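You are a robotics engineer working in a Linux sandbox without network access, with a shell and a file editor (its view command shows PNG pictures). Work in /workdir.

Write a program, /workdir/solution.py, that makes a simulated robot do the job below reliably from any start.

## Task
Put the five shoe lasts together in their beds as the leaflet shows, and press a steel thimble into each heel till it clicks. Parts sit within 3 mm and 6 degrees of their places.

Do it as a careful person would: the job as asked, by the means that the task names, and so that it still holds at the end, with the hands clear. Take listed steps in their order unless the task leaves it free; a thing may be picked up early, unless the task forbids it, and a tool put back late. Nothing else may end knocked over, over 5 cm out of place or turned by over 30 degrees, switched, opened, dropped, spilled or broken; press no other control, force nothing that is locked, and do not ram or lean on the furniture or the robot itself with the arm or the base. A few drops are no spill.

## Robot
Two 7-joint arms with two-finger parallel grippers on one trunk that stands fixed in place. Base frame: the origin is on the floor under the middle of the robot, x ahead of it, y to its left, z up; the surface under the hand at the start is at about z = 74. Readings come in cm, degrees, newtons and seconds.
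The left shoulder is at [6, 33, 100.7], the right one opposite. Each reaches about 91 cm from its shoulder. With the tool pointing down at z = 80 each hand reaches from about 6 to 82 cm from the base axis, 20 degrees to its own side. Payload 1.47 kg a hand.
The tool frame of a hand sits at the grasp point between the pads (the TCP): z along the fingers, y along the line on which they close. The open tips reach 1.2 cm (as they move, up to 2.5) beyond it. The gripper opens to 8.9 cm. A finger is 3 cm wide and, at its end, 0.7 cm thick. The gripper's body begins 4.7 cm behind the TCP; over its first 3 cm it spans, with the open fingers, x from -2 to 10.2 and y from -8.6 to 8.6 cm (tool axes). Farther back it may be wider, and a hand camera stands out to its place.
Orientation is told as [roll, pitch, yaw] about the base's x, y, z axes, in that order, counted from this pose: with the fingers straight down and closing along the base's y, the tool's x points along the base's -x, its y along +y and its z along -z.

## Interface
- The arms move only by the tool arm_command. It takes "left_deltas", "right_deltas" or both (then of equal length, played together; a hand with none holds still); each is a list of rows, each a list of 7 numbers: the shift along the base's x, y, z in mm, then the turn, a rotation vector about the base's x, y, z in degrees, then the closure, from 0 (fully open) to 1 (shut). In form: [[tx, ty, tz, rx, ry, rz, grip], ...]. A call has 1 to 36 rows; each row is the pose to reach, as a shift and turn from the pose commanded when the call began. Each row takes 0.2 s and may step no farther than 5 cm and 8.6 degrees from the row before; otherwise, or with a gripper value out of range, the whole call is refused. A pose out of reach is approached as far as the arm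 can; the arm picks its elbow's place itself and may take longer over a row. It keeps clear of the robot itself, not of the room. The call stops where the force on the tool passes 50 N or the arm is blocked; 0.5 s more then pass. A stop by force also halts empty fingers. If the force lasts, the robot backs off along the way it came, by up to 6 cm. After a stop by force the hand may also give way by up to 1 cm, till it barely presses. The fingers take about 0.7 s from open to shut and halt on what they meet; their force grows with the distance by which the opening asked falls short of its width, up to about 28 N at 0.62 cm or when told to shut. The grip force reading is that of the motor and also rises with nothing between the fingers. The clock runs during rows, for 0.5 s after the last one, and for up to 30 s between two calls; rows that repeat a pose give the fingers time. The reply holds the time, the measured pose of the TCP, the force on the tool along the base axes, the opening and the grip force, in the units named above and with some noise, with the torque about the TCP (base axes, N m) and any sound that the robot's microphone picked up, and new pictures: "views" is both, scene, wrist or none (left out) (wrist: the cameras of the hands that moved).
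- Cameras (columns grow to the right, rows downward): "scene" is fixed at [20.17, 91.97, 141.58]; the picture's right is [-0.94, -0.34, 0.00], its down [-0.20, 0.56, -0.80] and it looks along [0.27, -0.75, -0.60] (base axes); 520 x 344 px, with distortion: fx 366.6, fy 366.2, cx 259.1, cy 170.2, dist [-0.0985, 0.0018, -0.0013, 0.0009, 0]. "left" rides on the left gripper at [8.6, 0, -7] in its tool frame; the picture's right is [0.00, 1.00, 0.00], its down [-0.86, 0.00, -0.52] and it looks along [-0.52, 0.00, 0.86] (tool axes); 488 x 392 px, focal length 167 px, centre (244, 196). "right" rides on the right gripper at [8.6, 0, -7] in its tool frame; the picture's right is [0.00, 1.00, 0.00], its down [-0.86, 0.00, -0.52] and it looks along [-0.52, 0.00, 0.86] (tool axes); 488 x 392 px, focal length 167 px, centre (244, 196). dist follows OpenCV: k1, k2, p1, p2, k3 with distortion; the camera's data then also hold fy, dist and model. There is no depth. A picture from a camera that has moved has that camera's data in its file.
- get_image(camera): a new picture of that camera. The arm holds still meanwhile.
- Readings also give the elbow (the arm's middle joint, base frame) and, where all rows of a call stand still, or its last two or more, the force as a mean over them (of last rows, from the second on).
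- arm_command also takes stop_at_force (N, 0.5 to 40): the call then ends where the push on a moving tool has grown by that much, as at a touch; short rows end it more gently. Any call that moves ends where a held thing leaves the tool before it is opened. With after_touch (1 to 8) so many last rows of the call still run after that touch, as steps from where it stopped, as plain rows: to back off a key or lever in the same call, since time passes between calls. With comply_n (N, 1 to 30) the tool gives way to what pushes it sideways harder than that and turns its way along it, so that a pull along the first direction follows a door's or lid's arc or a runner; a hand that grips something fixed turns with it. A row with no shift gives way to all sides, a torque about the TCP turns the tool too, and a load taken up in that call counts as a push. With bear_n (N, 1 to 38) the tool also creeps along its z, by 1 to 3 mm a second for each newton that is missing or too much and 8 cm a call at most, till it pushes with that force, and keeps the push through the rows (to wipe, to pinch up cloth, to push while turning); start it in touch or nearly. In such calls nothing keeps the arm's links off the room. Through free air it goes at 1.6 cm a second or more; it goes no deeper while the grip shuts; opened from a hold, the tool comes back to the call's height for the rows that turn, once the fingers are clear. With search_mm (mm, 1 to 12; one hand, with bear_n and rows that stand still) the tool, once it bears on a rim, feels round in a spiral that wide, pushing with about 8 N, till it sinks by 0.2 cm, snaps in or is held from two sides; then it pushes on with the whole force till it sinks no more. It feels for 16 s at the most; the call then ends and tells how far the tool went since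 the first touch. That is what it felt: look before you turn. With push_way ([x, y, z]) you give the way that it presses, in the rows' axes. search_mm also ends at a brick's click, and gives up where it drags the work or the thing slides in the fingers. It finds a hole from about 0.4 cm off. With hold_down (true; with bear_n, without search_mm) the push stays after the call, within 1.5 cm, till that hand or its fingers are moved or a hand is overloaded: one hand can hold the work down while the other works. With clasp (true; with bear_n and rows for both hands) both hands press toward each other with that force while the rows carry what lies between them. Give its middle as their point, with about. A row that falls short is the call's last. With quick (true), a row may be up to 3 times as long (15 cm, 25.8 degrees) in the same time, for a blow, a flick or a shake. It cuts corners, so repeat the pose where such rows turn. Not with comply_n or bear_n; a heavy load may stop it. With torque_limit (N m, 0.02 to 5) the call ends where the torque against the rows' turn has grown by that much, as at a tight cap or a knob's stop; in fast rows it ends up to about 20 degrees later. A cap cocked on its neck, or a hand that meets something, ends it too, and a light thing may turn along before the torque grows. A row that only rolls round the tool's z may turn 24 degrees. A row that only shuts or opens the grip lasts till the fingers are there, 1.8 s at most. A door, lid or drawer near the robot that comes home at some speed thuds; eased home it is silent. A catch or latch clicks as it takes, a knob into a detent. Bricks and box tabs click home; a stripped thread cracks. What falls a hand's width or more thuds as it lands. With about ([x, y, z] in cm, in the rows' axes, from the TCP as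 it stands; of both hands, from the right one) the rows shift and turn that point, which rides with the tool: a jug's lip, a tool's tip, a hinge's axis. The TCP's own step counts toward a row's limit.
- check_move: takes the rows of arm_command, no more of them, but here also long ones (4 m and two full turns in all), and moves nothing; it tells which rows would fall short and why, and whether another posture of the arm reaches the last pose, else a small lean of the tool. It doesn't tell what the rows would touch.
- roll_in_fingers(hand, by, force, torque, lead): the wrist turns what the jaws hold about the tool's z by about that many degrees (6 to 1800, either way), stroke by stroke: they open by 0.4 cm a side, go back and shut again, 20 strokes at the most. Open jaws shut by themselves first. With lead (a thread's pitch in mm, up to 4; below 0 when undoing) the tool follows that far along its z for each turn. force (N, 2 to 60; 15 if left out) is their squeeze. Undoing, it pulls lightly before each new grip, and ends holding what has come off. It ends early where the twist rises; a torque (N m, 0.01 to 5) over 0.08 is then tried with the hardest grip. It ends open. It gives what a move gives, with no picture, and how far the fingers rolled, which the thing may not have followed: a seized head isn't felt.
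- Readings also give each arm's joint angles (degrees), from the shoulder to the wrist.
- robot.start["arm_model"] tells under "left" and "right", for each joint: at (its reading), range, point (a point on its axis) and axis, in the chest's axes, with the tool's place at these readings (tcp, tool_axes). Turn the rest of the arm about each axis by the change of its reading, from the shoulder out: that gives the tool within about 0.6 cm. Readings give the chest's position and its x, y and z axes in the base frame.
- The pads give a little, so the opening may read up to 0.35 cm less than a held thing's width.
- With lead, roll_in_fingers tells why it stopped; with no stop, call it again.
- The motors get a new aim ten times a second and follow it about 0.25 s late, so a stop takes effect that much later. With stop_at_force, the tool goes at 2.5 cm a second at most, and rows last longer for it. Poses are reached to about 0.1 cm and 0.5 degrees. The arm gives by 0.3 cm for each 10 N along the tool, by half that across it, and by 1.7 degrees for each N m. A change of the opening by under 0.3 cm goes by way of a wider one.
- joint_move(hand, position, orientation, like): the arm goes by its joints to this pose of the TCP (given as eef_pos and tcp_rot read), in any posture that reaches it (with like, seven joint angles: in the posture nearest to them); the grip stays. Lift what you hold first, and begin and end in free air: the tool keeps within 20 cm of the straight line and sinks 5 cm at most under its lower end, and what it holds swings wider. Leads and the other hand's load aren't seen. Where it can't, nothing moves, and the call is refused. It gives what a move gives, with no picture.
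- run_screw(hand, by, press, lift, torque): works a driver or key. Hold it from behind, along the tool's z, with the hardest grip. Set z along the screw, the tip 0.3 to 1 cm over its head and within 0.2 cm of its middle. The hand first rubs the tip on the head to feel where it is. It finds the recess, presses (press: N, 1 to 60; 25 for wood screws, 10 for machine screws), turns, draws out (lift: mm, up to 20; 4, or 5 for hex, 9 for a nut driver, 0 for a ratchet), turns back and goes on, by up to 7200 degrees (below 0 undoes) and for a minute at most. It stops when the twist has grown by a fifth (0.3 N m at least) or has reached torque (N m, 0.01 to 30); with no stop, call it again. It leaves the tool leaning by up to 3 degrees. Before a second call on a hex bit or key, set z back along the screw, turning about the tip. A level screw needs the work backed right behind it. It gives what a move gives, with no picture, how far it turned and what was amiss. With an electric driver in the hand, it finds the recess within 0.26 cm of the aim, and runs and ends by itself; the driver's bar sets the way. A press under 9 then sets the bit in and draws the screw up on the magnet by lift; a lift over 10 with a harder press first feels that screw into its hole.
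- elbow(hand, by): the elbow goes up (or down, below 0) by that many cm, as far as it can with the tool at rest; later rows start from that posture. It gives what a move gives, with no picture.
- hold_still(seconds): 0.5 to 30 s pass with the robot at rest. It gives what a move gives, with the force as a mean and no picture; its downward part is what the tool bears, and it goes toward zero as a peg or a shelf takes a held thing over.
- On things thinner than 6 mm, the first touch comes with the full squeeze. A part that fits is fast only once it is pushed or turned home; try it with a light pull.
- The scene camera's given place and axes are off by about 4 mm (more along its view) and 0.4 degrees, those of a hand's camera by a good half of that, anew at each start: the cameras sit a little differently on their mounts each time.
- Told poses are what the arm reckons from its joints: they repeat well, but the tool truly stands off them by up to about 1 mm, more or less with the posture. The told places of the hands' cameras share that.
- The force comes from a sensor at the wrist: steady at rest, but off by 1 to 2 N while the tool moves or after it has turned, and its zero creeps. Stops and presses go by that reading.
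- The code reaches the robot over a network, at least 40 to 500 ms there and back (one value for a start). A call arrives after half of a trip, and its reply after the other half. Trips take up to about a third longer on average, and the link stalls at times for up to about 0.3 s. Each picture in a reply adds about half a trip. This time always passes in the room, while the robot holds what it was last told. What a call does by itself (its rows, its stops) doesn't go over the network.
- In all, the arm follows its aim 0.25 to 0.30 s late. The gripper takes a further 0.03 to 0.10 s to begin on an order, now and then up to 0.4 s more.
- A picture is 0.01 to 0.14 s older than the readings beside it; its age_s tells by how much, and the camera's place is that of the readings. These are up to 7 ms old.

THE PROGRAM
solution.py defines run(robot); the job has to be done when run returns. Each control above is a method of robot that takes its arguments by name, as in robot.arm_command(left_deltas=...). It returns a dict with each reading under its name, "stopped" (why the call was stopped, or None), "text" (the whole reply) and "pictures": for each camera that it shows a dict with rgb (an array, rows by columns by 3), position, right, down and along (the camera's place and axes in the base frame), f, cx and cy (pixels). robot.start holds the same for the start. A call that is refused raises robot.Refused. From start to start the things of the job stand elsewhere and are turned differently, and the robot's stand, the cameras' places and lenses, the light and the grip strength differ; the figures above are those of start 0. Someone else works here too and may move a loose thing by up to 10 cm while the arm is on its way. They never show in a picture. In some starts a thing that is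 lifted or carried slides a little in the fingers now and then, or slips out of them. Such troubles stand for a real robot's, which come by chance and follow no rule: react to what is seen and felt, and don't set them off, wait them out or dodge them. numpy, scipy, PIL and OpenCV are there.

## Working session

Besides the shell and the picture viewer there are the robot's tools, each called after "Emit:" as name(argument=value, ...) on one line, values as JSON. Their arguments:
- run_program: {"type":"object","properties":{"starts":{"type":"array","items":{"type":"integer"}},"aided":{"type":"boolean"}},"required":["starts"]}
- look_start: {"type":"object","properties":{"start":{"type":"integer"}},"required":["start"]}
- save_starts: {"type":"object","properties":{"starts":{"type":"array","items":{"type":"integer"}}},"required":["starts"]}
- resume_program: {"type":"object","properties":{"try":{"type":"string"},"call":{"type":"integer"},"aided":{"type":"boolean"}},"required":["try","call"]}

Start 0 reads:
clock: 0.0
left_eef_pos: [43.79, 15.01, 106.63]
left_tcp_rot: [0.0, 0.0, 0.0]
left_contact_force: [0.0, 0.0, 0.0]
left_ft_torque: [0.0, 0.0, 0.0]
left_finger_gap: 8.89
left_finger_force: 0.1
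left_joint angles: [40.2, -12.2, -13.1, 113.1, -2.8, 78.7, -152.0]
left_elbow: [5.87, 34.7, 130.41]
right_eef_pos: [59.11, -23.85, 99.1]
right_tcp_rot: [0.0, 0.0, 0.0]
right_contact_force: [0.0, 0.0, 0.0]
right_ft_torque: [0.0, 0.0, 0.0]
right_finger_gap: 8.89
right_finger_force: 0.1
right_joint angles: [-33.9, 18.2, 50.6, 97.2, -14.8, 71.6, -160.0]
right_elbow: [18.51, -36.5, 127.51]
chest position: [0.01, 0.0, 100.7]
chest axes: [[1.0, 0.0004, 0.0], [-0.0004, 1.0, 0.0], [0.0, 0.0, 1.0]]
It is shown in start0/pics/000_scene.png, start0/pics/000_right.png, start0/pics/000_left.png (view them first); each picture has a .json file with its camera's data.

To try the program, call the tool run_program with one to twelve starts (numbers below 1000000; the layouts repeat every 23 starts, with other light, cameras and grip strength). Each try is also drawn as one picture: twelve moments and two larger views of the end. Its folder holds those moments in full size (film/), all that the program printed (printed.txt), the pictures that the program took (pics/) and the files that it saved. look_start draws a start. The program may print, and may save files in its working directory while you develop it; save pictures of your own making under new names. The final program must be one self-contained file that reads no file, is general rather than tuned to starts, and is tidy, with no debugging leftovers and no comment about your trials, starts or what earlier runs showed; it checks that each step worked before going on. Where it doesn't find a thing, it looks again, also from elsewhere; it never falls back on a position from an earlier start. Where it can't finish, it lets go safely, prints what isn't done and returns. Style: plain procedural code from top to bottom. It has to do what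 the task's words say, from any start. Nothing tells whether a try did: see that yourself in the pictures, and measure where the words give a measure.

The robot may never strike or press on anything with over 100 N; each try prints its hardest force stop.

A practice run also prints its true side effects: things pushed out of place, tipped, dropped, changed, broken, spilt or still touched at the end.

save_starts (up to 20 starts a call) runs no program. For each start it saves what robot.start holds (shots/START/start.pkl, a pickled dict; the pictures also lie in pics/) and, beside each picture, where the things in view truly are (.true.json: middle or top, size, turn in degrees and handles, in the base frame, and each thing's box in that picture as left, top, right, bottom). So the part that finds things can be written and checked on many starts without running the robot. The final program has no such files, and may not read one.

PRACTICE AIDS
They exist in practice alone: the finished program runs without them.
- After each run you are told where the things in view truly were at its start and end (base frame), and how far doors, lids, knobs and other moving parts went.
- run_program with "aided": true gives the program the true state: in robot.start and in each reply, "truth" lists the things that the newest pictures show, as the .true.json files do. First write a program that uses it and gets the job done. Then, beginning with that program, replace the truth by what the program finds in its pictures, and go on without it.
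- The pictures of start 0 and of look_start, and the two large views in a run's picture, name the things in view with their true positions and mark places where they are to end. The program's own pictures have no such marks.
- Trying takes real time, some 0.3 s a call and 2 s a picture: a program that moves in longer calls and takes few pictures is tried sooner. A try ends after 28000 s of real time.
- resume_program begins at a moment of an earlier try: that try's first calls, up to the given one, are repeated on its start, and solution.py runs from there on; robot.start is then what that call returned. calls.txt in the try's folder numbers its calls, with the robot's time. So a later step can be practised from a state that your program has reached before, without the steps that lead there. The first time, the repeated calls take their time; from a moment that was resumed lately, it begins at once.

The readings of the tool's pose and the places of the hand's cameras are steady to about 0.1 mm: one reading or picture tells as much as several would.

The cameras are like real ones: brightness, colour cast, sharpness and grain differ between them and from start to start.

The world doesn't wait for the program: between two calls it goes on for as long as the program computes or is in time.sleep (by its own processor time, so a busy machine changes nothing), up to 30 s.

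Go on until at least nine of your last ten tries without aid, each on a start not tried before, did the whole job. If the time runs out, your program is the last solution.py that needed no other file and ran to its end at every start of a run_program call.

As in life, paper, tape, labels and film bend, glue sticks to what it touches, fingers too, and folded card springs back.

```bash
cd /workdir; ls -laR . | head -50; for f in start0/pics/*.json; do echo $f; cat $f; echo; done; nproc; free -g; python3 -c "import cv2, scipy, numpy; print(cv2.__version__, scipy.__version__, numpy.__version__)"
```

```text
.:
total 16
drwxr-xr-x  4 agent agent 4096 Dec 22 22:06 .
drwxr-xr-x 22 root  root  4096 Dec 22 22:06 ..
drwxr-xr-x  2 agent agent 4096 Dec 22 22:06 pics
drwxr-xr-x  3 agent agent 4096 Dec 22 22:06 start0

./pics:
total 8
drwxr-xr-x 2 agent agent 4096 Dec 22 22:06 .
drwxr-xr-x 4 agent agent 4096 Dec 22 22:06 ..

./start0:
total 12
drwxr-xr-x 3 agent agent 4096 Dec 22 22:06 .
drwxr-xr-x 4 agent agent 4096 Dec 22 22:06 ..
drwxr-xr-x 2 agent agent 4096 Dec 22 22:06 pics

./start0/pics:
total 804
drwxr-xr-x 2 agent agent   4096 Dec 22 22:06 .
drwxr-xr-x 3 agent agent   4096 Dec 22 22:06 ..
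-rw-r--r-- 1 agent agent    191 Jan  1  1970 000_left.json
-rw-r--r-- 1 agent agent 287861 Jan  1  1970 000_left.png
-rw-r--r-- 1 agent agent    195 Jan  1  1970 000_right.json
-rw-r--r-- 1 agent agent 243273 Jan  1  1970 000_right.png
-rw-r--r-- 1 agent agent    274 Jan  1  1970 000_scene.json
-rw-r--r-- 1 agent agent 264356 Jan  1  1970 000_scene.png
start0/pics/000_left.json
{"position": [35.25, 14.98, 113.7], "right": [-0.0031, 1.0, -0.0014], "down": [0.8566, 0.0033, 0.516], "along": [0.516, 0.0004, -0.8566], "f": 167.4, "cx": 244.0, "cy": 196.0, "age_s": 0.029}
start0/pics/000_right.json
{"position": [50.55, -23.85, 106.24], "right": [-0.0032, 1.0, -0.0016], "down": [0.8565, 0.0036, 0.5162], "along": [0.5162, 0.0003, -0.8565], "f": 167.4, "cx": 244.0, "cy": 196.0, "age_s": 0.047}
start0/pics/000_scene.json
{"position": [20.17, 91.97, 141.58], "right": [-0.941, -0.3384, 0.0], "down": [-0.2027, 0.5635, -0.8009], "along": [0.271, -0.7536, -0.5988], "f": 366.6, "cx": 259.1, "cy": 170.2, "fy": 366.2, "dist": [-0.0985, 0.0018, -0.0013, 0.0009, 0], "model": "radial", "age_s": 0.124}
2
               total        used        free      shared  buff/cache   available
Mem:               3           0           3           0           0           3
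Swap:              0           0           0
4.12.0 1.16.1 2.3.5
```

View /workdir/start0/pics/000_scene.png

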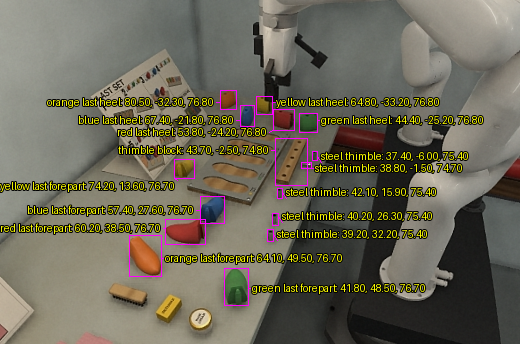

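View /workdir/start0/pics/000_right.png

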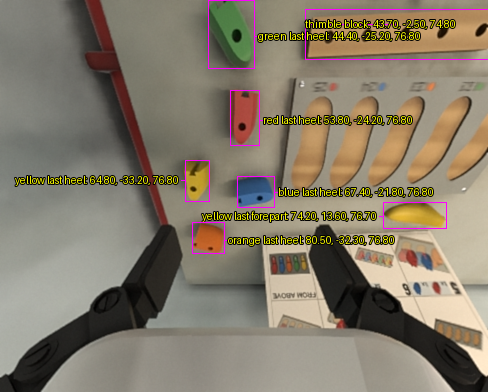

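View /workdir/start0/pics/000_left.png

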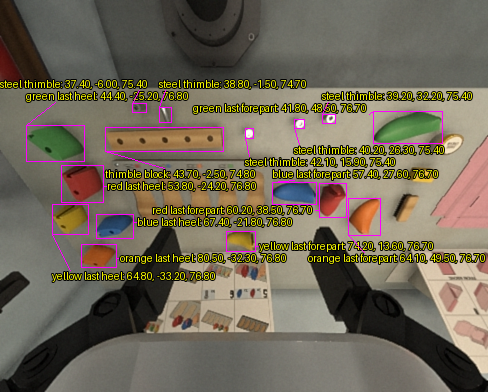

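Emit:
save_starts(starts=[0,1,2,3,4,5,6,7,8,9,10,11])

```text
shots/0: start.pkl, pics/000_scene.true.json, pics/000_right.true.json, pics/000_left.true.json
shots/1: start.pkl, pics/000_scene.true.json, pics/000_right.true.json, pics/000_left.true.json
shots/2: start.pkl, pics/000_scene.true.json, pics/000_right.true.json, pics/000_left.true.json
shots/3: start.pkl, pics/000_scene.true.json, pics/000_right.true.json, pics/000_left.true.json
shots/4: start.pkl, pics/000_scene.true.json, pics/000_right.true.json, pics/000_left.true.json
shots/5: start.pkl, pics/000_scene.true.json, pics/000_right.true.json, pics/000_left.true.json
shots/6: start.pkl, pics/000_scene.true.json, pics/000_right.true.json, pics/000_left.true.json
shots/7: start.pkl, pics/000_scene.true.json, pics/000_right.true.json, pics/000_left.true.json
shots/8: start.pkl, pics/000_scene.true.json, pics/000_right.true.json, pics/000_left.true.json
shots/9: start.pkl, pics/000_scene.true.json, pics/000_right.true.json, pics/000_left.true.json
shots/10: start.pkl, pics/000_scene.true.json, pics/000_right.true.json, pics/000_left.true.json
shots/11: start.pkl, pics/000_scene.true.json, pics/000_right.true.json, pics/000_left.true.json
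```

Emit:
save_starts(starts=[12,13,14,15,16,17,18,19,20,21,22])

```text
shots/12: start.pkl, pics/000_scene.true.json, pics/000_right.true.json, pics/000_left.true.json
shots/13: start.pkl, pics/000_scene.true.json, pics/000_right.true.json, pics/000_left.true.json
shots/14: start.pkl, pics/000_scene.true.json, pics/000_right.true.json, pics/000_left.true.json
shots/15: start.pkl, pics/000_scene.true.json, pics/000_right.true.json, pics/000_left.true.json
shots/16: start.pkl, pics/000_scene.true.json, pics/000_right.true.json, pics/000_left.true.json
shots/17: start.pkl, pics/000_scene.true.json, pics/000_right.true.json, pics/000_left.true.json
shots/18: start.pkl, pics/000_scene.true.json, pics/000_right.true.json, pics/000_left.true.json
shots/19: start.pkl, pics/000_scene.true.json, pics/000_right.true.json, pics/000_left.true.json
shots/20: start.pkl, pics/000_scene.true.json, pics/000_right.true.json, pics/000_left.true.json
shots/21: start.pkl, pics/000_scene.true.json, pics/000_right.true.json, pics/000_left.true.json
shots/22: start.pkl, pics/000_scene.true.json, pics/000_right.true.json, pics/000_left.true.json
```

```bash
cd /workdir; ls -R shots/0; cat shots/0/pics/000_scene.true.json; echo; python3 -c "
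import pickle
d=pickle.load(open('shots/0/start.pkl','rb'))
for k,v in d.items():
    if k=='pictures':
        for c,p in v.items(): print(c,{a:(b if a!='rgb' else b.shape) for a,b in p.items()})
    else: print(k,v)
"
```

```text
shots/0:
pics
start.pkl

shots/0/pics:
000_left.json
000_left.png
000_left.true.json
000_right.json
000_right.png
000_right.true.json
000_scene.json
000_scene.png
000_scene.true.json
{"time_s": 0.0, "things": [{"name": "yellow last forepart", "centre": [74.2, 13.6, 76.7], "size": [5.2, 8.9, 5.5], "yaw": -166.0, "tilt": 0, "foot_top_z": [74.0, 79.5], "box": [174, 159, 194, 178]}, {"name": "yellow last heel", "centre": [64.8, -33.2, 76.8], "size": [4.2, 5.9, 5.6], "yaw": 83.0, "tilt": 0, "foot_top_z": [74.0, 79.6], "box": [256, 96, 272, 114]}, {"name": "green last forepart", "centre": [41.8, 48.5, 76.7], "size": [5.3, 9.3, 5.5], "yaw": -148.0, "tilt": 0, "foot_top_z": [74.0, 79.5], "box": [224, 268, 248, 305]}, {"name": "green last heel", "centre": [44.4, -25.2, 76.8], "size": [4.4, 6.2, 5.6], "yaw": 121.0, "tilt": 0, "foot_top_z": [74.0, 79.6], "box": [299, 113, 317, 132]}, {"name": "orange last forepart", "centre": [64.1, 49.5, 76.7], "size": [5.5, 9.7, 5.5], "yaw": 71.0, "tilt": 0, "foot_top_z": [74.0, 79.5], "box": [129, 235, 161, 276]}, {"name": "orange last heel", "centre": [80.5, -32.3, 76.8], "size": [4.5, 6.5, 5.6], "yaw": 159.0, "tilt": 0, "foot_top_z": [74.0, 79.6], "box": [220, 90, 236, 109]}, {"name": "blue last forepart", "centre": [57.4, 27.6, 76.7], "size": [5.6, 10.1, 5.5], "yaw": -168.0, "tilt": 0, "foot_top_z": [74.0, 79.5], "box": [200, 196, 224, 223]}, {"name": "blue last heel", "centre": [67.4, -21.8, 76.8], "size": [4.6, 6.8, 5.6], "yaw": -171.0, "tilt": 0, "foot_top_z": [74.0, 79.6], "box": [240, 105, 254, 126]}, {"name":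 "red last forepart", "centre": [60.2, 38.5, 76.7], "size": [5.8, 10.5, 5.5], "yaw": -79.0, "tilt": 0, "foot_top_z": [74.0, 79.5], "box": [165, 219, 205, 244]}, {"name": "red last heel", "centre": [53.8, -24.2, 76.8], "size": [4.7, 7.1, 5.6], "yaw": 83.0, "tilt": 0, "foot_top_z": [74.0, 79.6], "box": [273, 109, 294, 130]}, {"name": "steel thimble", "centre": [38.8, -1.5, 74.7], "size": [1.6, 1.6, 2.8], "yaw": 96.0, "tilt": 85, "foot_top_z": [73.6, 75.8], "box": [301, 162, 311, 168]}, {"name": "steel thimble", "centre": [39.2, 32.2, 75.4], "size": [1.6, 1.6, 2.8], "yaw": 155.0, "tilt": 0, "foot_top_z": [74.0, 76.8], "box": [267, 229, 273, 241]}, {"name": "steel thimble", "centre": [37.4, -6.0, 75.4], "size": [1.6, 1.6, 2.8], "yaw": -29.0, "tilt": 0, "foot_top_z": [74.0, 76.8], "box": [312, 151, 317, 160]}, {"name": "steel thimble", "centre": [40.2, 26.3, 75.4], "size": [1.6, 1.6, 2.8], "yaw": -5.0, "tilt": 0, "foot_top_z": [74.0, 76.8], "box": [272, 213, 278, 225]}, {"name": "steel thimble", "centre": [42.1, 15.9, 75.4], "size": [1.6, 1.6, 2.8], "yaw": 168.0, "tilt": 0, "foot_top_z": [74.0, 76.8], "box": [277, 188, 282, 198]}, {"name": "thimble block", "centre": [43.7, -2.5, 74.8], "size": [25.0, 4.0, 1.6], "yaw": -88.0, "tilt": 0, "foot_top_z": [74.0, 75.6], "box": [275, 138, 307, 185]}]}
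stopped None
text clock: 0.0
left_eef_pos: [43.79, 15.01, 106.63]
left_tcp_rot: [0.0, 0.0, 0.0]
left_contact_force: [0.0, 0.0, 0.0]
left_ft_torque: [0.0, 0.0, 0.0]
left_finger_gap: 8.89
left_finger_force: 0.1
left_joint angles: [40.2, -12.2, -13.1, 113.1, -2.8, 78.7, -152.0]
left_elbow: [5.87, 34.7, 130.41]
right_eef_pos: [59.11, -23.85, 99.1]
right_tcp_rot: [0.0, 0.0, 0.0]
right_contact_force: [0.0, 0.0, 0.0]
right_ft_torque: [0.0, 0.0, 0.0]
right_finger_gap: 8.89
right_finger_force: 0.1
right_joint angles: [-33.9, 18.2, 50.6, 97.2, -14.8, 71.6, -160.0]
right_elbow: [18.51, -36.5, 127.51]
chest position: [0.01, 0.0, 100.7]
chest axes: [[1.0, 0.0004, 0.0], [-0.0004, 1.0, 0.0], [0.0, 0.0, 1.0]]
clock 0.0
left_eef_pos [43.79, 15.01, 106.63]
left_tcp_rot [0.0, 0.0, 0.0]
left_contact_force [0.0, 0.0, 0.0]
left_ft_torque [0.0, 0.0, 0.0]
left_finger_gap 8.89
left_finger_force 0.1
left_joint angles [40.2, -12.2, -13.1, 113.1, -2.8, 78.7, -152.0]
left_elbow [5.87, 34.7, 130.41]
right_eef_pos [59.11, -23.85, 99.1]
right_tcp_rot [0.0, 0.0, 0.0]
right_contact_force [0.0, 0.0, 0.0]
right_ft_torque [0.0, 0.0, 0.0]
right_finger_gap 8.89
right_finger_force 0.1
right_joint angles [-33.9, 18.2, 50.6, 97.2, -14.8, 71.6, -160.0]
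right_elbow [18.51, -36.5, 127.51]
chest position [0.01, 0.0, 100.7]
chest axes [[1.0, 0.0004, 0.0], [-0.0004, 1.0, 0.0], [0.0, 0.0, 1.0]]
scene {'position': array([ 20.17,  91.97, 141.58]), 'right': array([-0.941 , -0.3384,  0.    ]), 'down': array([-0.2027,  0.5635, -0.8009]), 'along': array([ 0.271 , -0.7536, -0.5988]), 'f': 366.6, 'cx': 259.1, 'cy': 170.2, 'fy': 366.2, 'dist': array([-0.0985,  0.0018, -0.0013,  0.0009,  0.    ]), 'model': 'radial', 'age_s': 0.124, 'rgb': (344, 520, 3)}
right {'position': array([ 50.55, -23.85, 106.24]), 'right': array([-0.0032,  1.    , -0.0016]), 'down': array([0.8565, 0.0036, 0.5162]), 'along': array([ 5.162e-01,  3.000e-04, -8.565e-01]), 'f': 167.4, 'cx': 244.0, 'cy': 196.0, 'age_s': 0.047, 'rgb': (392, 488, 3)}
left {'position': array([ 35.25,  14.98, 113.7 ]), 'right': array([-0.0031,  1.    , -0.0014]), 'down': array([0.8566, 0.0033, 0.516 ]), 'along': array([ 5.160e-01,  4.000e-04, -8.566e-01]), 'f': 167.4, 'cx': 244.0, 'cy': 196.0, 'age_s': 0.029, 'rgb': (392, 488, 3)}
arm_model {'left': {'at': [40.23, -12.16, -13.12, 113.15, -2.8, 78.7, -152.05], 'range': [[-175.0, 175.0], [-116.0, 118.0], [-175.0, 175.0], [-3.0, 181.0], [-175.0, 175.0], [-95.0, 178.0], [-175.0, 175.0]], 'point': [[6.0, 33.0, 0.0], [6.0, 33.0, 0.0], [1.29, 36.98, 28.64], [5.88, 34.67, 29.72], [37.06, 18.55, 30.61], [37.06, 18.55, 30.61], [43.78, 14.99, 20.91]], 'axis': [[0.0, 0.0, -1.0], [0.6459, 0.7634, 0.0], [0.1608, -0.136, -0.9776], [0.4596, 0.8868, -0.0478], [-0.8663, 0.4596, 0.1957], [0.4686, 0.8834, 0.0002], [-0.0003, 0.0, 1.0]], 'slides': [False, False, False, False, False, False, False], 'tcp': [43.78, 14.99, 5.93], 'tool_axes': [[-1.0, -0.0001, -0.0003], [-0.0001, 1.0, 0.0], [0.0003, 0.0, -1.0]]}, 'right': {'at': [-33.91, 18.23, 50.57, 97.16, -14.77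, 71.57, -160.05], 'range': [[-175.0, 175.0], [-116.0, 118.0], [-175.0, 175.0], [-3.0, 181.0], [-175.0, 175.0], [-95.0, 178.0], [-175.0, 175.0]], 'point': [[6.0, -33.0, 0.0], [6.0, -33.0, 0.0], [13.61, -38.11, 27.83], [18.5, -36.52, 26.79], [51.94, -26.47, 23.09], [51.94, -26.47, 23.09], [59.09, -23.88, 13.4]], 'axis': [[0.0, 0.0, 1.0], [0.5579, 0.8299, 0.0], [0.2596, -0.1745, 0.9498], [-0.2545, 0.9364, 0.2417], [0.8919, 0.3239, -0.3155], [-0.3414, 0.9399, -0.0003], [0.0007, 0.0, -1.0]], 'slides': [False, False, False, False, False, False, False], 'tcp': [59.1, -23.88, -1.58], 'tool_axes': [[-1.0, -0.0002, -0.0007], [-0.0002, 1.0, 0.0], [0.0007, 0.0, -1.0]]}}
```

```bash
cd /workdir; mkdir -p v; cat > mont.py <<'E'
import pickle,cv2,numpy as np,sys
def load(s): return pickle.load(open(f'shots/{s}/start.pkl','rb'))
def mont(ims,cols,out,scale=1):
    h=max(i.shape[0] for i in ims);w=max(i.shape[1] for i in ims)
    rows=(len(ims)+cols-1)//cols
    M=np.zeros((rows*h,cols*w,3),np.uint8)
    for k,i in enumerate(ims): M[k//cols*h:k//cols*h+i.shape[0],k%cols*w:k%cols*w+i.shape[1]]=i
    if scale!=1: M=cv2.resize(M,None,fx=scale,fy=scale,interpolation=cv2.INTER_CUBIC)
    cv2.imwrite(out,M[...,::-1])
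if __name__=='__main__':
    for c in ['scene','left','right']:
        mont([load(s)['pictures'][c]['rgb'] for s in range(12)],4,f'v/{c}_a.png')
        mont([load(s)['pictures'][c]['rgb'] for s in range(12,23)],4,f'v/{c}_b.png')
E
python3 mont.py; python3 - <<'E'
import json,pickle
for s in range(23):
    th={}
    L=[]
    for c in ['scene','left','right']:
        for t in json.load(open(f'/workdir/shots/{s}/pics/000_{c}.true.json'))['things']:
            th[(t['name'],tuple(t['centre']))]=t
    d=pickle.load(open(f'/workdir/shots/{s}/start.pkl','rb'))
    print('==',s,d['left_eef_pos'],d['right_eef_pos'],d['chest position'],d['pictures']['scene']['position'])
    if s<5:
      for t in th.values(): print('  ',t['name'],t['centre'],t['size'],t['yaw'],t['tilt'],t['foot_top_z'])
E
```

```text
== 0 [43.79, 15.01, 106.63] [59.11, -23.85, 99.1] [0.01, 0.0, 100.7] [ 20.17  91.97 141.58]
   yellow last forepart [74.2, 13.6, 76.7] [5.2, 8.9, 5.5] -166.0 0 [74.0, 79.5]
   yellow last heel [64.8, -33.2, 76.8] [4.2, 5.9, 5.6] 83.0 0 [74.0, 79.6]
   green last forepart [41.8, 48.5, 76.7] [5.3, 9.3, 5.5] -148.0 0 [74.0, 79.5]
   green last heel [44.4, -25.2, 76.8] [4.4, 6.2, 5.6] 121.0 0 [74.0, 79.6]
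   orange last forepart [64.1, 49.5, 76.7] [5.5, 9.7, 5.5] 71.0 0 [74.0, 79.5]
   orange last heel [80.5, -32.3, 76.8] [4.5, 6.5, 5.6] 159.0 0 [74.0, 79.6]
   blue last forepart [57.4, 27.6, 76.7] [5.6, 10.1, 5.5] -168.0 0 [74.0, 79.5]
   blue last heel [67.4, -21.8, 76.8] [4.6, 6.8, 5.6] -171.0 0 [74.0, 79.6]
   red last forepart [60.2, 38.5, 76.7] [5.8, 10.5, 5.5] -79.0 0 [74.0, 79.5]
   red last heel [53.8, -24.2, 76.8] [4.7, 7.1, 5.6] 83.0 0 [74.0, 79.6]
   steel thimble [38.8, -1.5, 74.7] [1.6, 1.6, 2.8] 96.0 85 [73.6, 75.8]
   steel thimble [39.2, 32.2, 75.4] [1.6, 1.6, 2.8] 155.0 0 [74.0, 76.8]
   steel thimble [37.4, -6.0, 75.4] [1.6, 1.6, 2.8] -29.0 0 [74.0, 76.8]
   steel thimble [40.2, 26.3, 75.4] [1.6, 1.6, 2.8] -5.0 0 [74.0, 76.8]
   steel thimble [42.1, 15.9, 75.4] [1.6, 1.6, 2.8] 168.0 0 [74.0, 76.8]
   thimble block [43.7, -2.5, 74.8] [25.0, 4.0, 1.6] -88.0 0 [74.0, 75.6]
== 1 [41.45, 20.62, 102.51] [41.4, -20.83, 104.67] [0.0, -0.01, 100.7] [ 12.03  69.76 181.57]
   yellow last forepart [81.2, 30.9, 76.7] [5.2, 8.9, 5.5] 11.0 0 [74.0, 79.5]
   yellow last heel [57.1, -37.5, 76.8] [4.2, 5.9, 5.6] 174.0 0 [74.0, 79.6]
   green last forepart [46.1, 12.2, 76.7] [5.3, 9.3, 5.5] -147.0 0 [74.0, 79.5]
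   green last heel [64.9, -37.6, 76.8] [4.4, 6.2, 5.6] -105.0 0 [74.0, 79.6]
   orange last forepart [61.7, 32.2, 76.7] [5.5, 9.7, 5.5] -4.0 0 [74.0, 79.5]
   orange last heel [79.1, -21.1, 76.8] [4.5, 6.5, 5.6] -44.0 0 [74.0, 79.6]
   blue last forepart [74.3, 16.5, 76.7] [5.6, 10.1, 5.5] 30.0 0 [74.0, 79.5]
   blue last heel [45.1, -25.5, 76.8] [4.6, 6.8, 5.6] -103.0 0 [74.0, 79.6]
   red last forepart [51.0, 26.7, 76.7] [5.8, 10.5, 5.5] -95.0 0 [74.0, 79.5]
   red last heel [74.5, -33.5, 76.8] [4.7, 7.1, 5.6] -33.0 0 [74.0, 79.6]
   steel thimble [50.5, -11.9, 75.4] [1.6, 1.6, 2.8] 31.0 0 [74.0, 76.8]
   steel thimble [45.4, 20.1, 75.4] [1.6, 1.6, 2.8] 58.0 0 [74.0, 76.8]
   steel thimble [41.6, 21.7, 75.4] [1.6, 1.6, 2.8] 19.0 0 [74.0, 76.8]
   steel thimble [45.8, -32.9, 75.4] [1.6, 1.6, 2.8] -152.0 0 [74.0, 76.8]
   steel thimble [50.2, -48.5, 75.4] [1.6, 1.6, 2.8] 15.0 0 [74.0, 76.8]
   thimble block [47.5, -7.0, 74.8] [25.0, 4.0, 1.6] -90.0 0 [74.0, 75.6]
== 2 [40.99, 21.44, 105.66] [36.83, -13.46, 107.4] [0.01, 0.01, 100.68] [ 47.32  84.93 138.03]
   yellow last forepart [66.8, 37.2, 76.7] [5.2, 8.9, 5.5] 124.0 0 [74.0, 79.5]
   yellow last heel [79.2, -5.2, 76.8] [4.2, 5.9, 5.6] 139.0 0 [74.0, 79.6]
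   green last forepart [50.8, 23.2, 76.7] [5.3, 9.3, 5.5] -81.0 0 [74.0, 79.5]
   green last heel [70.4, -30.7, 76.8] [4.4, 6.2, 5.6] 63.0 0 [74.0, 79.6]
   orange last forepart [55.5, 42.1, 76.7] [5.5, 9.7, 5.5] -159.0 0 [74.0, 79.5]
   orange last heel [58.1, -28.3, 76.8] [4.5, 6.5, 5.6] -8.0 0 [74.0, 79.6]
   blue last forepart [66.1, 24.2, 76.7] [5.6, 10.1, 5.5] -74.0 0 [74.0, 79.5]
   blue last heel [80.8, -32.8, 76.8] [4.6, 6.8, 5.6] 123.0 0 [74.0, 79.6]
   red last forepart [41.6, 34.8, 76.7] [5.8, 10.5, 5.5] 72.0 0 [74.0, 79.5]
   red last heel [55.8, -40.1, 76.8] [4.7, 7.1, 5.6] 96.0 0 [74.0, 79.6]
   steel thimble [74.7, 10.5, 75.4] [1.6, 1.6, 2.8] 57.0 0 [74.0, 76.8]
   steel thimble [49.1, 16.4, 75.4] [1.6, 1.6, 2.8] 131.0 0 [74.0, 76.8]
   steel thimble [79.2, 14.6, 75.4] [1.6, 1.6, 2.8] 11.0 0 [74.0, 76.8]
   steel thimble [41.9, 0.2, 75.4] [1.6, 1.6, 2.8] -58.0 0 [74.0, 76.8]
   steel thimble [42.5, -20.5, 75.4] [1.6, 1.6, 2.8] -106.0 0 [74.0, 76.8]
   thimble block [47.5, -2.0, 74.8] [25.0, 4.0, 1.6] -90.0 0 [74.0, 75.6]
== 3 [43.75, 30.87, 105.79] [45.46, -8.63, 100.5] [0.01, 0.01, 100.72] [ 42.34  94.89 138.58]
   yellow last forepart [74.8, 53.3, 76.7] [5.2, 8.9, 5.5] -78.0 0 [74.0, 79.5]
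   yellow last heel [85.5, -1.4, 76.8] [4.2, 5.9, 5.6] -27.0 0 [74.0, 79.6]
   green last forepart [54.0, 32.6, 76.7] [5.3, 9.3, 5.5] -108.0 0 [74.0, 79.5]
   green last heel [49.1, -9.8, 76.8] [4.4, 6.2, 5.6] -17.0 0 [74.0, 79.6]
   orange last forepart [59.5, 45.5, 76.7] [5.5, 9.7, 5.5] 90.0 0 [74.0, 79.5]
   orange last heel [54.8, -18.8, 76.8] [4.5, 6.5, 5.6] 21.0 0 [74.0, 79.6]
   blue last forepart [68.8, 34.9, 76.7] [5.6, 10.1, 5.5] 2.0 0 [74.0, 79.5]
   blue last heel [73.0, -16.0, 76.8] [4.6, 6.8, 5.6] 130.0 0 [74.0, 79.6]
   red last forepart [83.1, 39.4, 76.7] [5.8, 10.5, 5.5] 86.0 0 [74.0, 79.5]
   red last heel [75.8, -27.1, 76.8] [4.7, 7.1, 5.6] 18.0 0 [74.0, 79.6]
   steel thimble [47.8, 1.6, 75.4] [1.6, 1.6, 2.8] 70.0 0 [74.0, 76.8]
   steel thimble [83.2, 6.5, 75.4] [1.6, 1.6, 2.8] -175.0 0 [74.0, 76.8]
   steel thimble [45.7, 19.5, 75.4] [1.6, 1.6, 2.8] -166.0 0 [74.0, 76.8]
   steel thimble [48.6, 26.0, 75.4] [1.6, 1.6, 2.8] -95.0 0 [74.0, 76.8]
   steel thimble [47.2, 8.1, 75.4] [1.6, 1.6, 2.8] -16.0 0 [74.0, 76.8]
   thimble block [52.5, 8.0, 74.8] [25.0, 4.0, 1.6] -90.0 0 [74.0, 75.6]
== 4 [43.19, 16.71, 99.86] [42.43, -18.43, 107.91] [0.01, 0.0, 100.71] [  4.93 105.46 155.08]
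   yellow last forepart [60.7, 42.4, 76.7] [5.2, 8.9, 5.5] 163.0 0 [74.0, 79.5]
   yellow last heel [56.8, -23.4, 76.8] [4.2, 5.9, 5.6] -100.0 0 [74.0, 79.6]
   green last forepart [37.6, 32.4, 76.7] [5.3, 9.3, 5.5] 168.0 0 [74.0, 79.5]
   green last heel [70.8, -29.2, 76.8] [4.4, 6.2, 5.6] 101.0 0 [74.0, 79.6]
   orange last forepart [48.4, 41.6, 76.7] [5.5, 9.7, 5.5] -131.0 0 [74.0, 79.5]
   orange last heel [55.2, -36.0, 76.8] [4.5, 6.5, 5.6] -34.0 0 [74.0, 79.6]
   blue last forepart [65.2, 28.2, 76.7] [5.6, 10.1, 5.5] -82.0 0 [74.0, 79.5]
   blue last heel [73.4, 7.2, 76.8] [4.6, 6.8, 5.6] 85.0 0 [74.0, 79.6]
   red last forepart [50.3, 30.2, 76.7] [5.8, 10.5, 5.5] -79.0 0 [74.0, 79.5]
   red last heel [39.4, -22.4, 76.8] [4.7, 7.1, 5.6] -49.0 0 [74.0, 79.6]
   steel thimble [37.4, -8.0, 75.4] [1.6, 1.6, 2.8] -79.0 0 [74.0, 76.8]
   steel thimble [49.6, -19.6, 75.4] [1.6, 1.6, 2.8] -71.0 0 [74.0, 76.8]
   steel thimble [48.4, -27.8, 75.4] [1.6, 1.6, 2.8] 38.0 0 [74.0, 76.8]
   steel thimble [56.4, -28.7, 75.4] [1.6, 1.6, 2.8] 158.0 0 [74.0, 76.8]
   steel thimble [68.2, -19.0, 75.4] [1.6, 1.6, 2.8] 160.0 0 [74.0, 76.8]
   thimble block [42.5, 3.0, 74.8] [25.0, 4.0, 1.6] -90.0 0 [74.0, 75.6]
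== 5 [41.26, 21.0, 103.23] [45.11, -10.29, 102.08] [0.01, -0.01, 100.69] [ 10.94 103.3  165.02]
== 6 [37.64, 10.71, 108.75] [40.64, -28.79, 104.18] [-0.02, -0.0, 100.71] [ 43.65 -22.5  185.06]
== 7 [47.78, 23.8, 101.17] [44.45, -12.96, 104.34] [0.02, -0.01, 100.7] [ 19.65  73.56 194.96]
== 8 [45.55, 32.53, 98.47] [45.48, -8.29, 98.16] [-0.0, 0.02, 100.7] [  7.52  92.19 186.26]
== 9 [40.02, 23.23, 108.69] [44.19, -13.77, 101.49] [0.0, 0.0, 100.7] [  7.81  97.15 186.29]
== 10 [41.04, 21.35, 104.86] [38.34, -8.06, 106.4] [0.01, -0.0, 100.71] [ 39.74  82.37 149.08]
== 11 [52.74, 27.18, 98.79] [41.94, -19.61, 104.43] [-0.02, -0.0, 100.68] [ 15.54  81.41 140.22]
== 12 [46.58, 33.99, 100.98] [48.52, -7.57, 99.42] [-0.0, 0.02, 100.7] [ 14.29  78.81 188.87]
== 13 [37.22, 11.96, 106.85] [43.44, -16.07, 107.32] [0.0, -0.0, 100.7] [ 17.88  79.41 183.34]
== 14 [43.19, 16.82, 105.1] [57.66, -33.18, 101.15] [-0.01, 0.01, 100.71] [ 23.65  14.66 216.09]
== 15 [42.03, 19.41, 104.09] [44.29, -13.37, 98.55] [0.0, -0.0, 100.71] [ 17.45  77.43 148.62]
== 16 [47.86, 23.75, 100.47] [50.68, -20.95, 98.0] [0.02, -0.01, 100.7] [ 19.54  82.8  147.9 ]
== 17 [42.27, 18.87, 106.56] [40.85, -21.91, 107.41] [-0.0, -0.01, 100.71] [ 25.58  79.06 140.93]
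== 18 [43.99, 14.55, 106.83] [43.18, -16.66, 100.32] [-0.01, -0.0, 100.69] [  7.17  69.46 141.93]
== 19 [47.71, 24.05, 99.16] [40.91, -21.65, 108.06] [-0.0, 0.0, 100.71] [ 15.85   2.54 182.68]
== 20 [56.7, 32.46, 100.01] [41.43, -20.68, 108.55] [-0.0, 0.01, 100.71] [ 41.1    1.61 188.29]
== 21 [46.45, 28.99, 104.11] [38.6, -6.71, 105.69] [0.0, -0.0, 100.7] [ 45.19  43.25 185.61]
== 22 [41.53, 20.45, 104.22] [40.99, -21.39, 108.53] [0.01, 0.01, 100.69] [ -4.67  99.88 158.25]
```

View /workdir/v/scene_a.png

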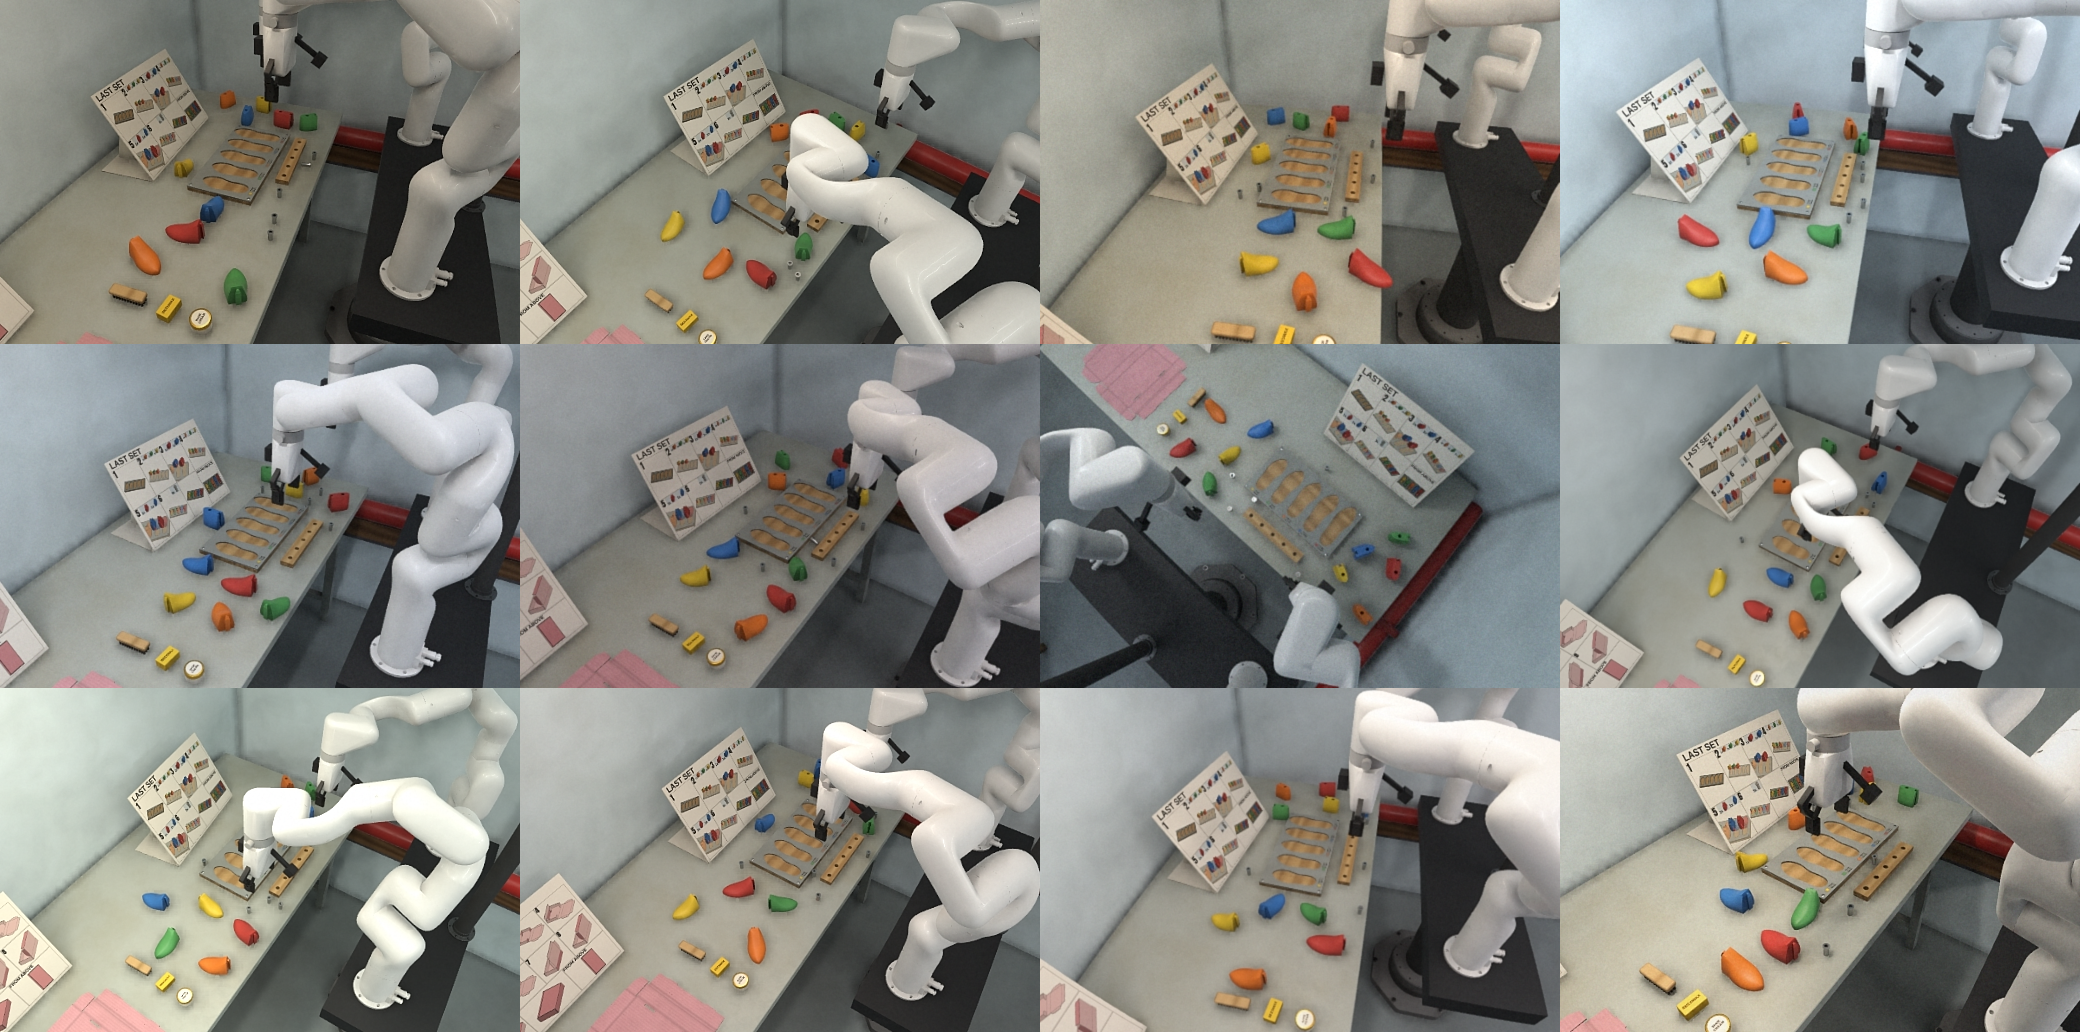

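View /workdir/v/left_b.png

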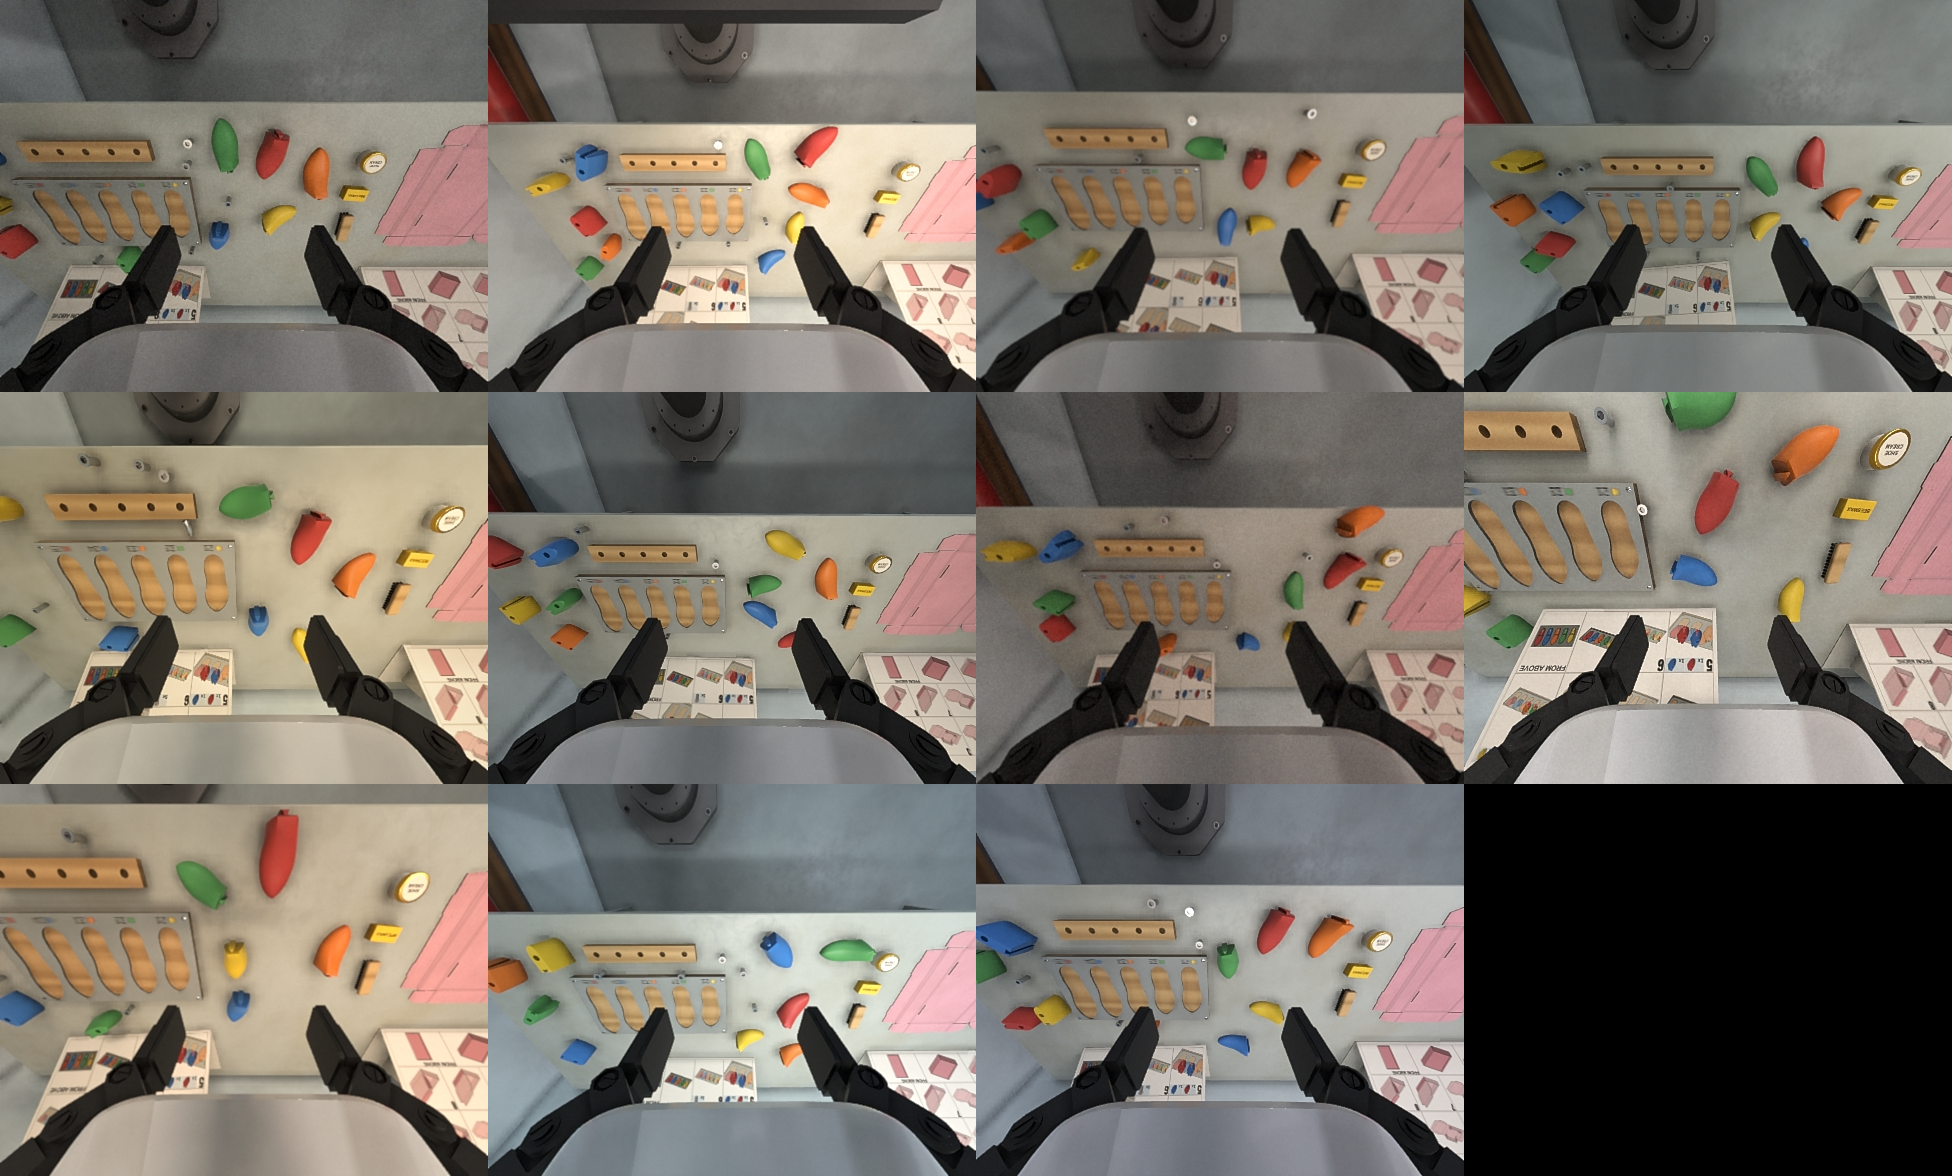

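```bash
cd /workdir; python3 - <<'E'
import json,pickle,numpy as np
A={'forepart':[],'heel':[],'steel':[],'block':[]}
for s in range(23):
    th={}
    for c in ['scene','left','right']:
        for t in json.load(open(f'/workdir/shots/{s}/pics/000_{c}.true.json'))['things']:
            th[(t['name'],tuple(t['centre']))]=t
    for t in th.values():
        for k in A:
            if k in t['name']: A[k].append(t['centre']+[t['yaw'],t['tilt'],s])
        if t['tilt']>3: print(s,t)
    print(s,len(th),[ (t['centre'],t['yaw']) for t in th.values() if 'block' in t['name']], set(t['name'] for t in th.values() if not any(k in t['name'] for k in A)))
for k,v in A.items():
    v=np.array(v);print(k,len(v),v.min(0),v.max(0))
E
```

```text
0 {'name': 'steel thimble', 'centre': [38.8, -1.5, 74.7], 'size': [1.6, 1.6, 2.8], 'yaw': 96.0, 'tilt': 85, 'foot_top_z': [73.6, 75.8]}
0 16 [([43.7, -2.5, 74.8], -88.0)] set()
1 16 [([47.5, -7.0, 74.8], -90.0)] set()
2 16 [([47.5, -2.0, 74.8], -90.0)] set()
3 16 [([52.5, 8.0, 74.8], -90.0)] set()
4 16 [([42.5, 3.0, 74.8], -90.0)] set()
5 {'name': 'steel thimble', 'centre': [56.6, 14.6, 74.7], 'size': [1.6, 1.6, 2.8], 'yaw': 78.0, 'tilt': 85, 'foot_top_z': [73.6, 75.8], 'box': [344, 188, 355, 201]}
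5 16 [([52.5, 8.0, 74.8], -90.0)] set()
6 15 [([47.5, -7.0, 74.8], -90.0)] set()
7 16 [([42.5, 8.0, 74.8], -90.0)] set()
8 16 [([47.5, 8.0, 74.8], -90.0)] set()
9 16 [([42.5, 3.0, 74.8], -90.0)] set()
10 16 [([42.5, 3.0, 74.8], -90.0)] set()
11 16 [([47.5, 8.0, 74.8], -90.0)] set()
12 16 [([47.5, 3.0, 74.8], -90.0)] set()
13 16 [([42.5, -2.0, 74.8], -90.0)] set()
14 16 [([42.5, -7.0, 74.8], -90.0)] set()
15 16 [([47.5, 8.0, 74.8], -90.0)] set()
16 {'name': 'steel thimble', 'centre': [46.2, 13.6, 74.7], 'size': [1.6, 1.6, 2.8], 'yaw': 85.0, 'tilt': 85, 'foot_top_z': [73.6, 75.8], 'box': [442, 113, 463, 133]}
16 16 [([42.5, 3.0, 74.8], -90.0)] set()
17 16 [([47.5, -2.0, 74.8], -90.0)] set()
18 16 [([47.5, -2.0, 74.8], -90.0)] set()
19 16 [] {'shoe brush'}
20 16 [] {'beeswax'}
21 16 [([52.5, 8.0, 74.8], -90.0)] set()
22 16 [([42.5, -2.0, 74.8], -90.0)] set()
forepart 115 [  29.3    3.2   76.7 -176.     0.     0. ] [ 88.   54.7  76.7 177.    0.   22. ]
heel 115 [  32.2  -47.3   76.8 -177.     0.     0. ] [ 89.3   7.2  76.8 180.    0.   22. ]
steel 114 [  31.1  -48.5   74.7 -176.     0.     0. ] [ 83.4  39.   75.4 175.   85.   22. ]
block 21 [ 42.5  -7.   74.8 -90.    0.    0. ] [ 52.5   8.   74.8 -88.    0.   22. ]
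```

```bash
cd /workdir; cat > devlib.py <<'E'
import numpy as np, cv2, pickle, time
from scipy.spatial.transform import Rotation as Rot
R0=np.diag([-1.,1.,-1.])
def rpy(r,p,y): return Rot.from_euler('xyz',[r,p,y],degrees=True).as_matrix()
class Dev:
    def __init__(s,robot):
        s.r=robot; s.last=robot.start; s.cmd={}; s.grip={'left':0.,'right':0.}; s.shots=[]
        for h in ('left','right'): s.sync(h)
    def sync(s,h):
        s.cmd[h]=(np.array(s.last[h+'_eef_pos'],float),rpy(*s.last[h+'_tcp_rot']))
    def move(s,h,p=None,R=None,grip=None,step=4.0,astep=8.0,hold=0,**kw):
        p0,Ra=s.cmd[h]
        p=p0 if p is None else np.array(p,float); R=Ra if R is None else R
        if grip is not None: s.grip[h]=grip
        while True:
            p0,Ra=s.cmd[h]
            d=p-p0; rv=Rot.from_matrix(R@Ra.T).as_rotvec(degrees=True)
            n=int(max(1,np.ceil(np.linalg.norm(d)/step),np.ceil(np.linalg.norm(rv)/astep)))
            m=min(n,36-hold)
            rows=[[*(d*10*k/n),*(rv*k/n),s.grip[h]] for k in range(1,m+1)]
            rows+= [rows[-1]]*hold
            s.last=s.r.arm_command(**{h+'_deltas':[[float(x) for x in r] for r in rows]},**kw)
            if s.last['stopped']:
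                print('STOP',s.last['stopped']); s.sync(h); return s.last
            s.cmd[h]=(p0+d*m/n,Rot.from_rotvec(rv*m/n,degrees=True).as_matrix()@Ra)
            if m==n: break
        e=np.array(s.last[h+'_eef_pos'])-p
        if np.linalg.norm(e)>0.3: print('short',h,p,e)
        return s.last
    def shot(s,c,tag=''):
        r=s.r.get_image(camera=c); p=dict(r['pictures'][c]); p['tag']=tag; p['cam']=c; p['truth']=r.get('truth')
        p['read']={k:v for k,v in r.items() if k not in('pictures','truth','text')}
        s.shots.append(p); s.last=r; return p
    def save(s): pickle.dump(s.shots,open('shots.pkl','wb'))
    def look(s,h,target,dist,R):
        Rt=R@R0
        along=Rt@np.array([-0.516,0,0.8566])
        cam=np.array(target,float)-dist*along
        return s.move(h,cam-Rt@np.array([8.6,0,-7]),R)
E
cat > body.py <<'E'
def run(robot):
    d=Dev(robot)
    print(robot.start.get('truth'))
    d.move('left',[43,35,106])
    d.move('right',[62,-3,102],rpy(0,0,0))
    print(d.last['text'])
    d.shot('right')
    d.move('right',[70,-3,106],rpy(0,-45,0))
    d.shot('right')
    print(d.last['text'])
    d.move('right',[76,-3,106],rpy(0,-50,0))
    d.shot('right')
    d.shot('scene')
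    d.save()
E
cat devlib.py body.py > solution.py
```

```text
(no output)
```

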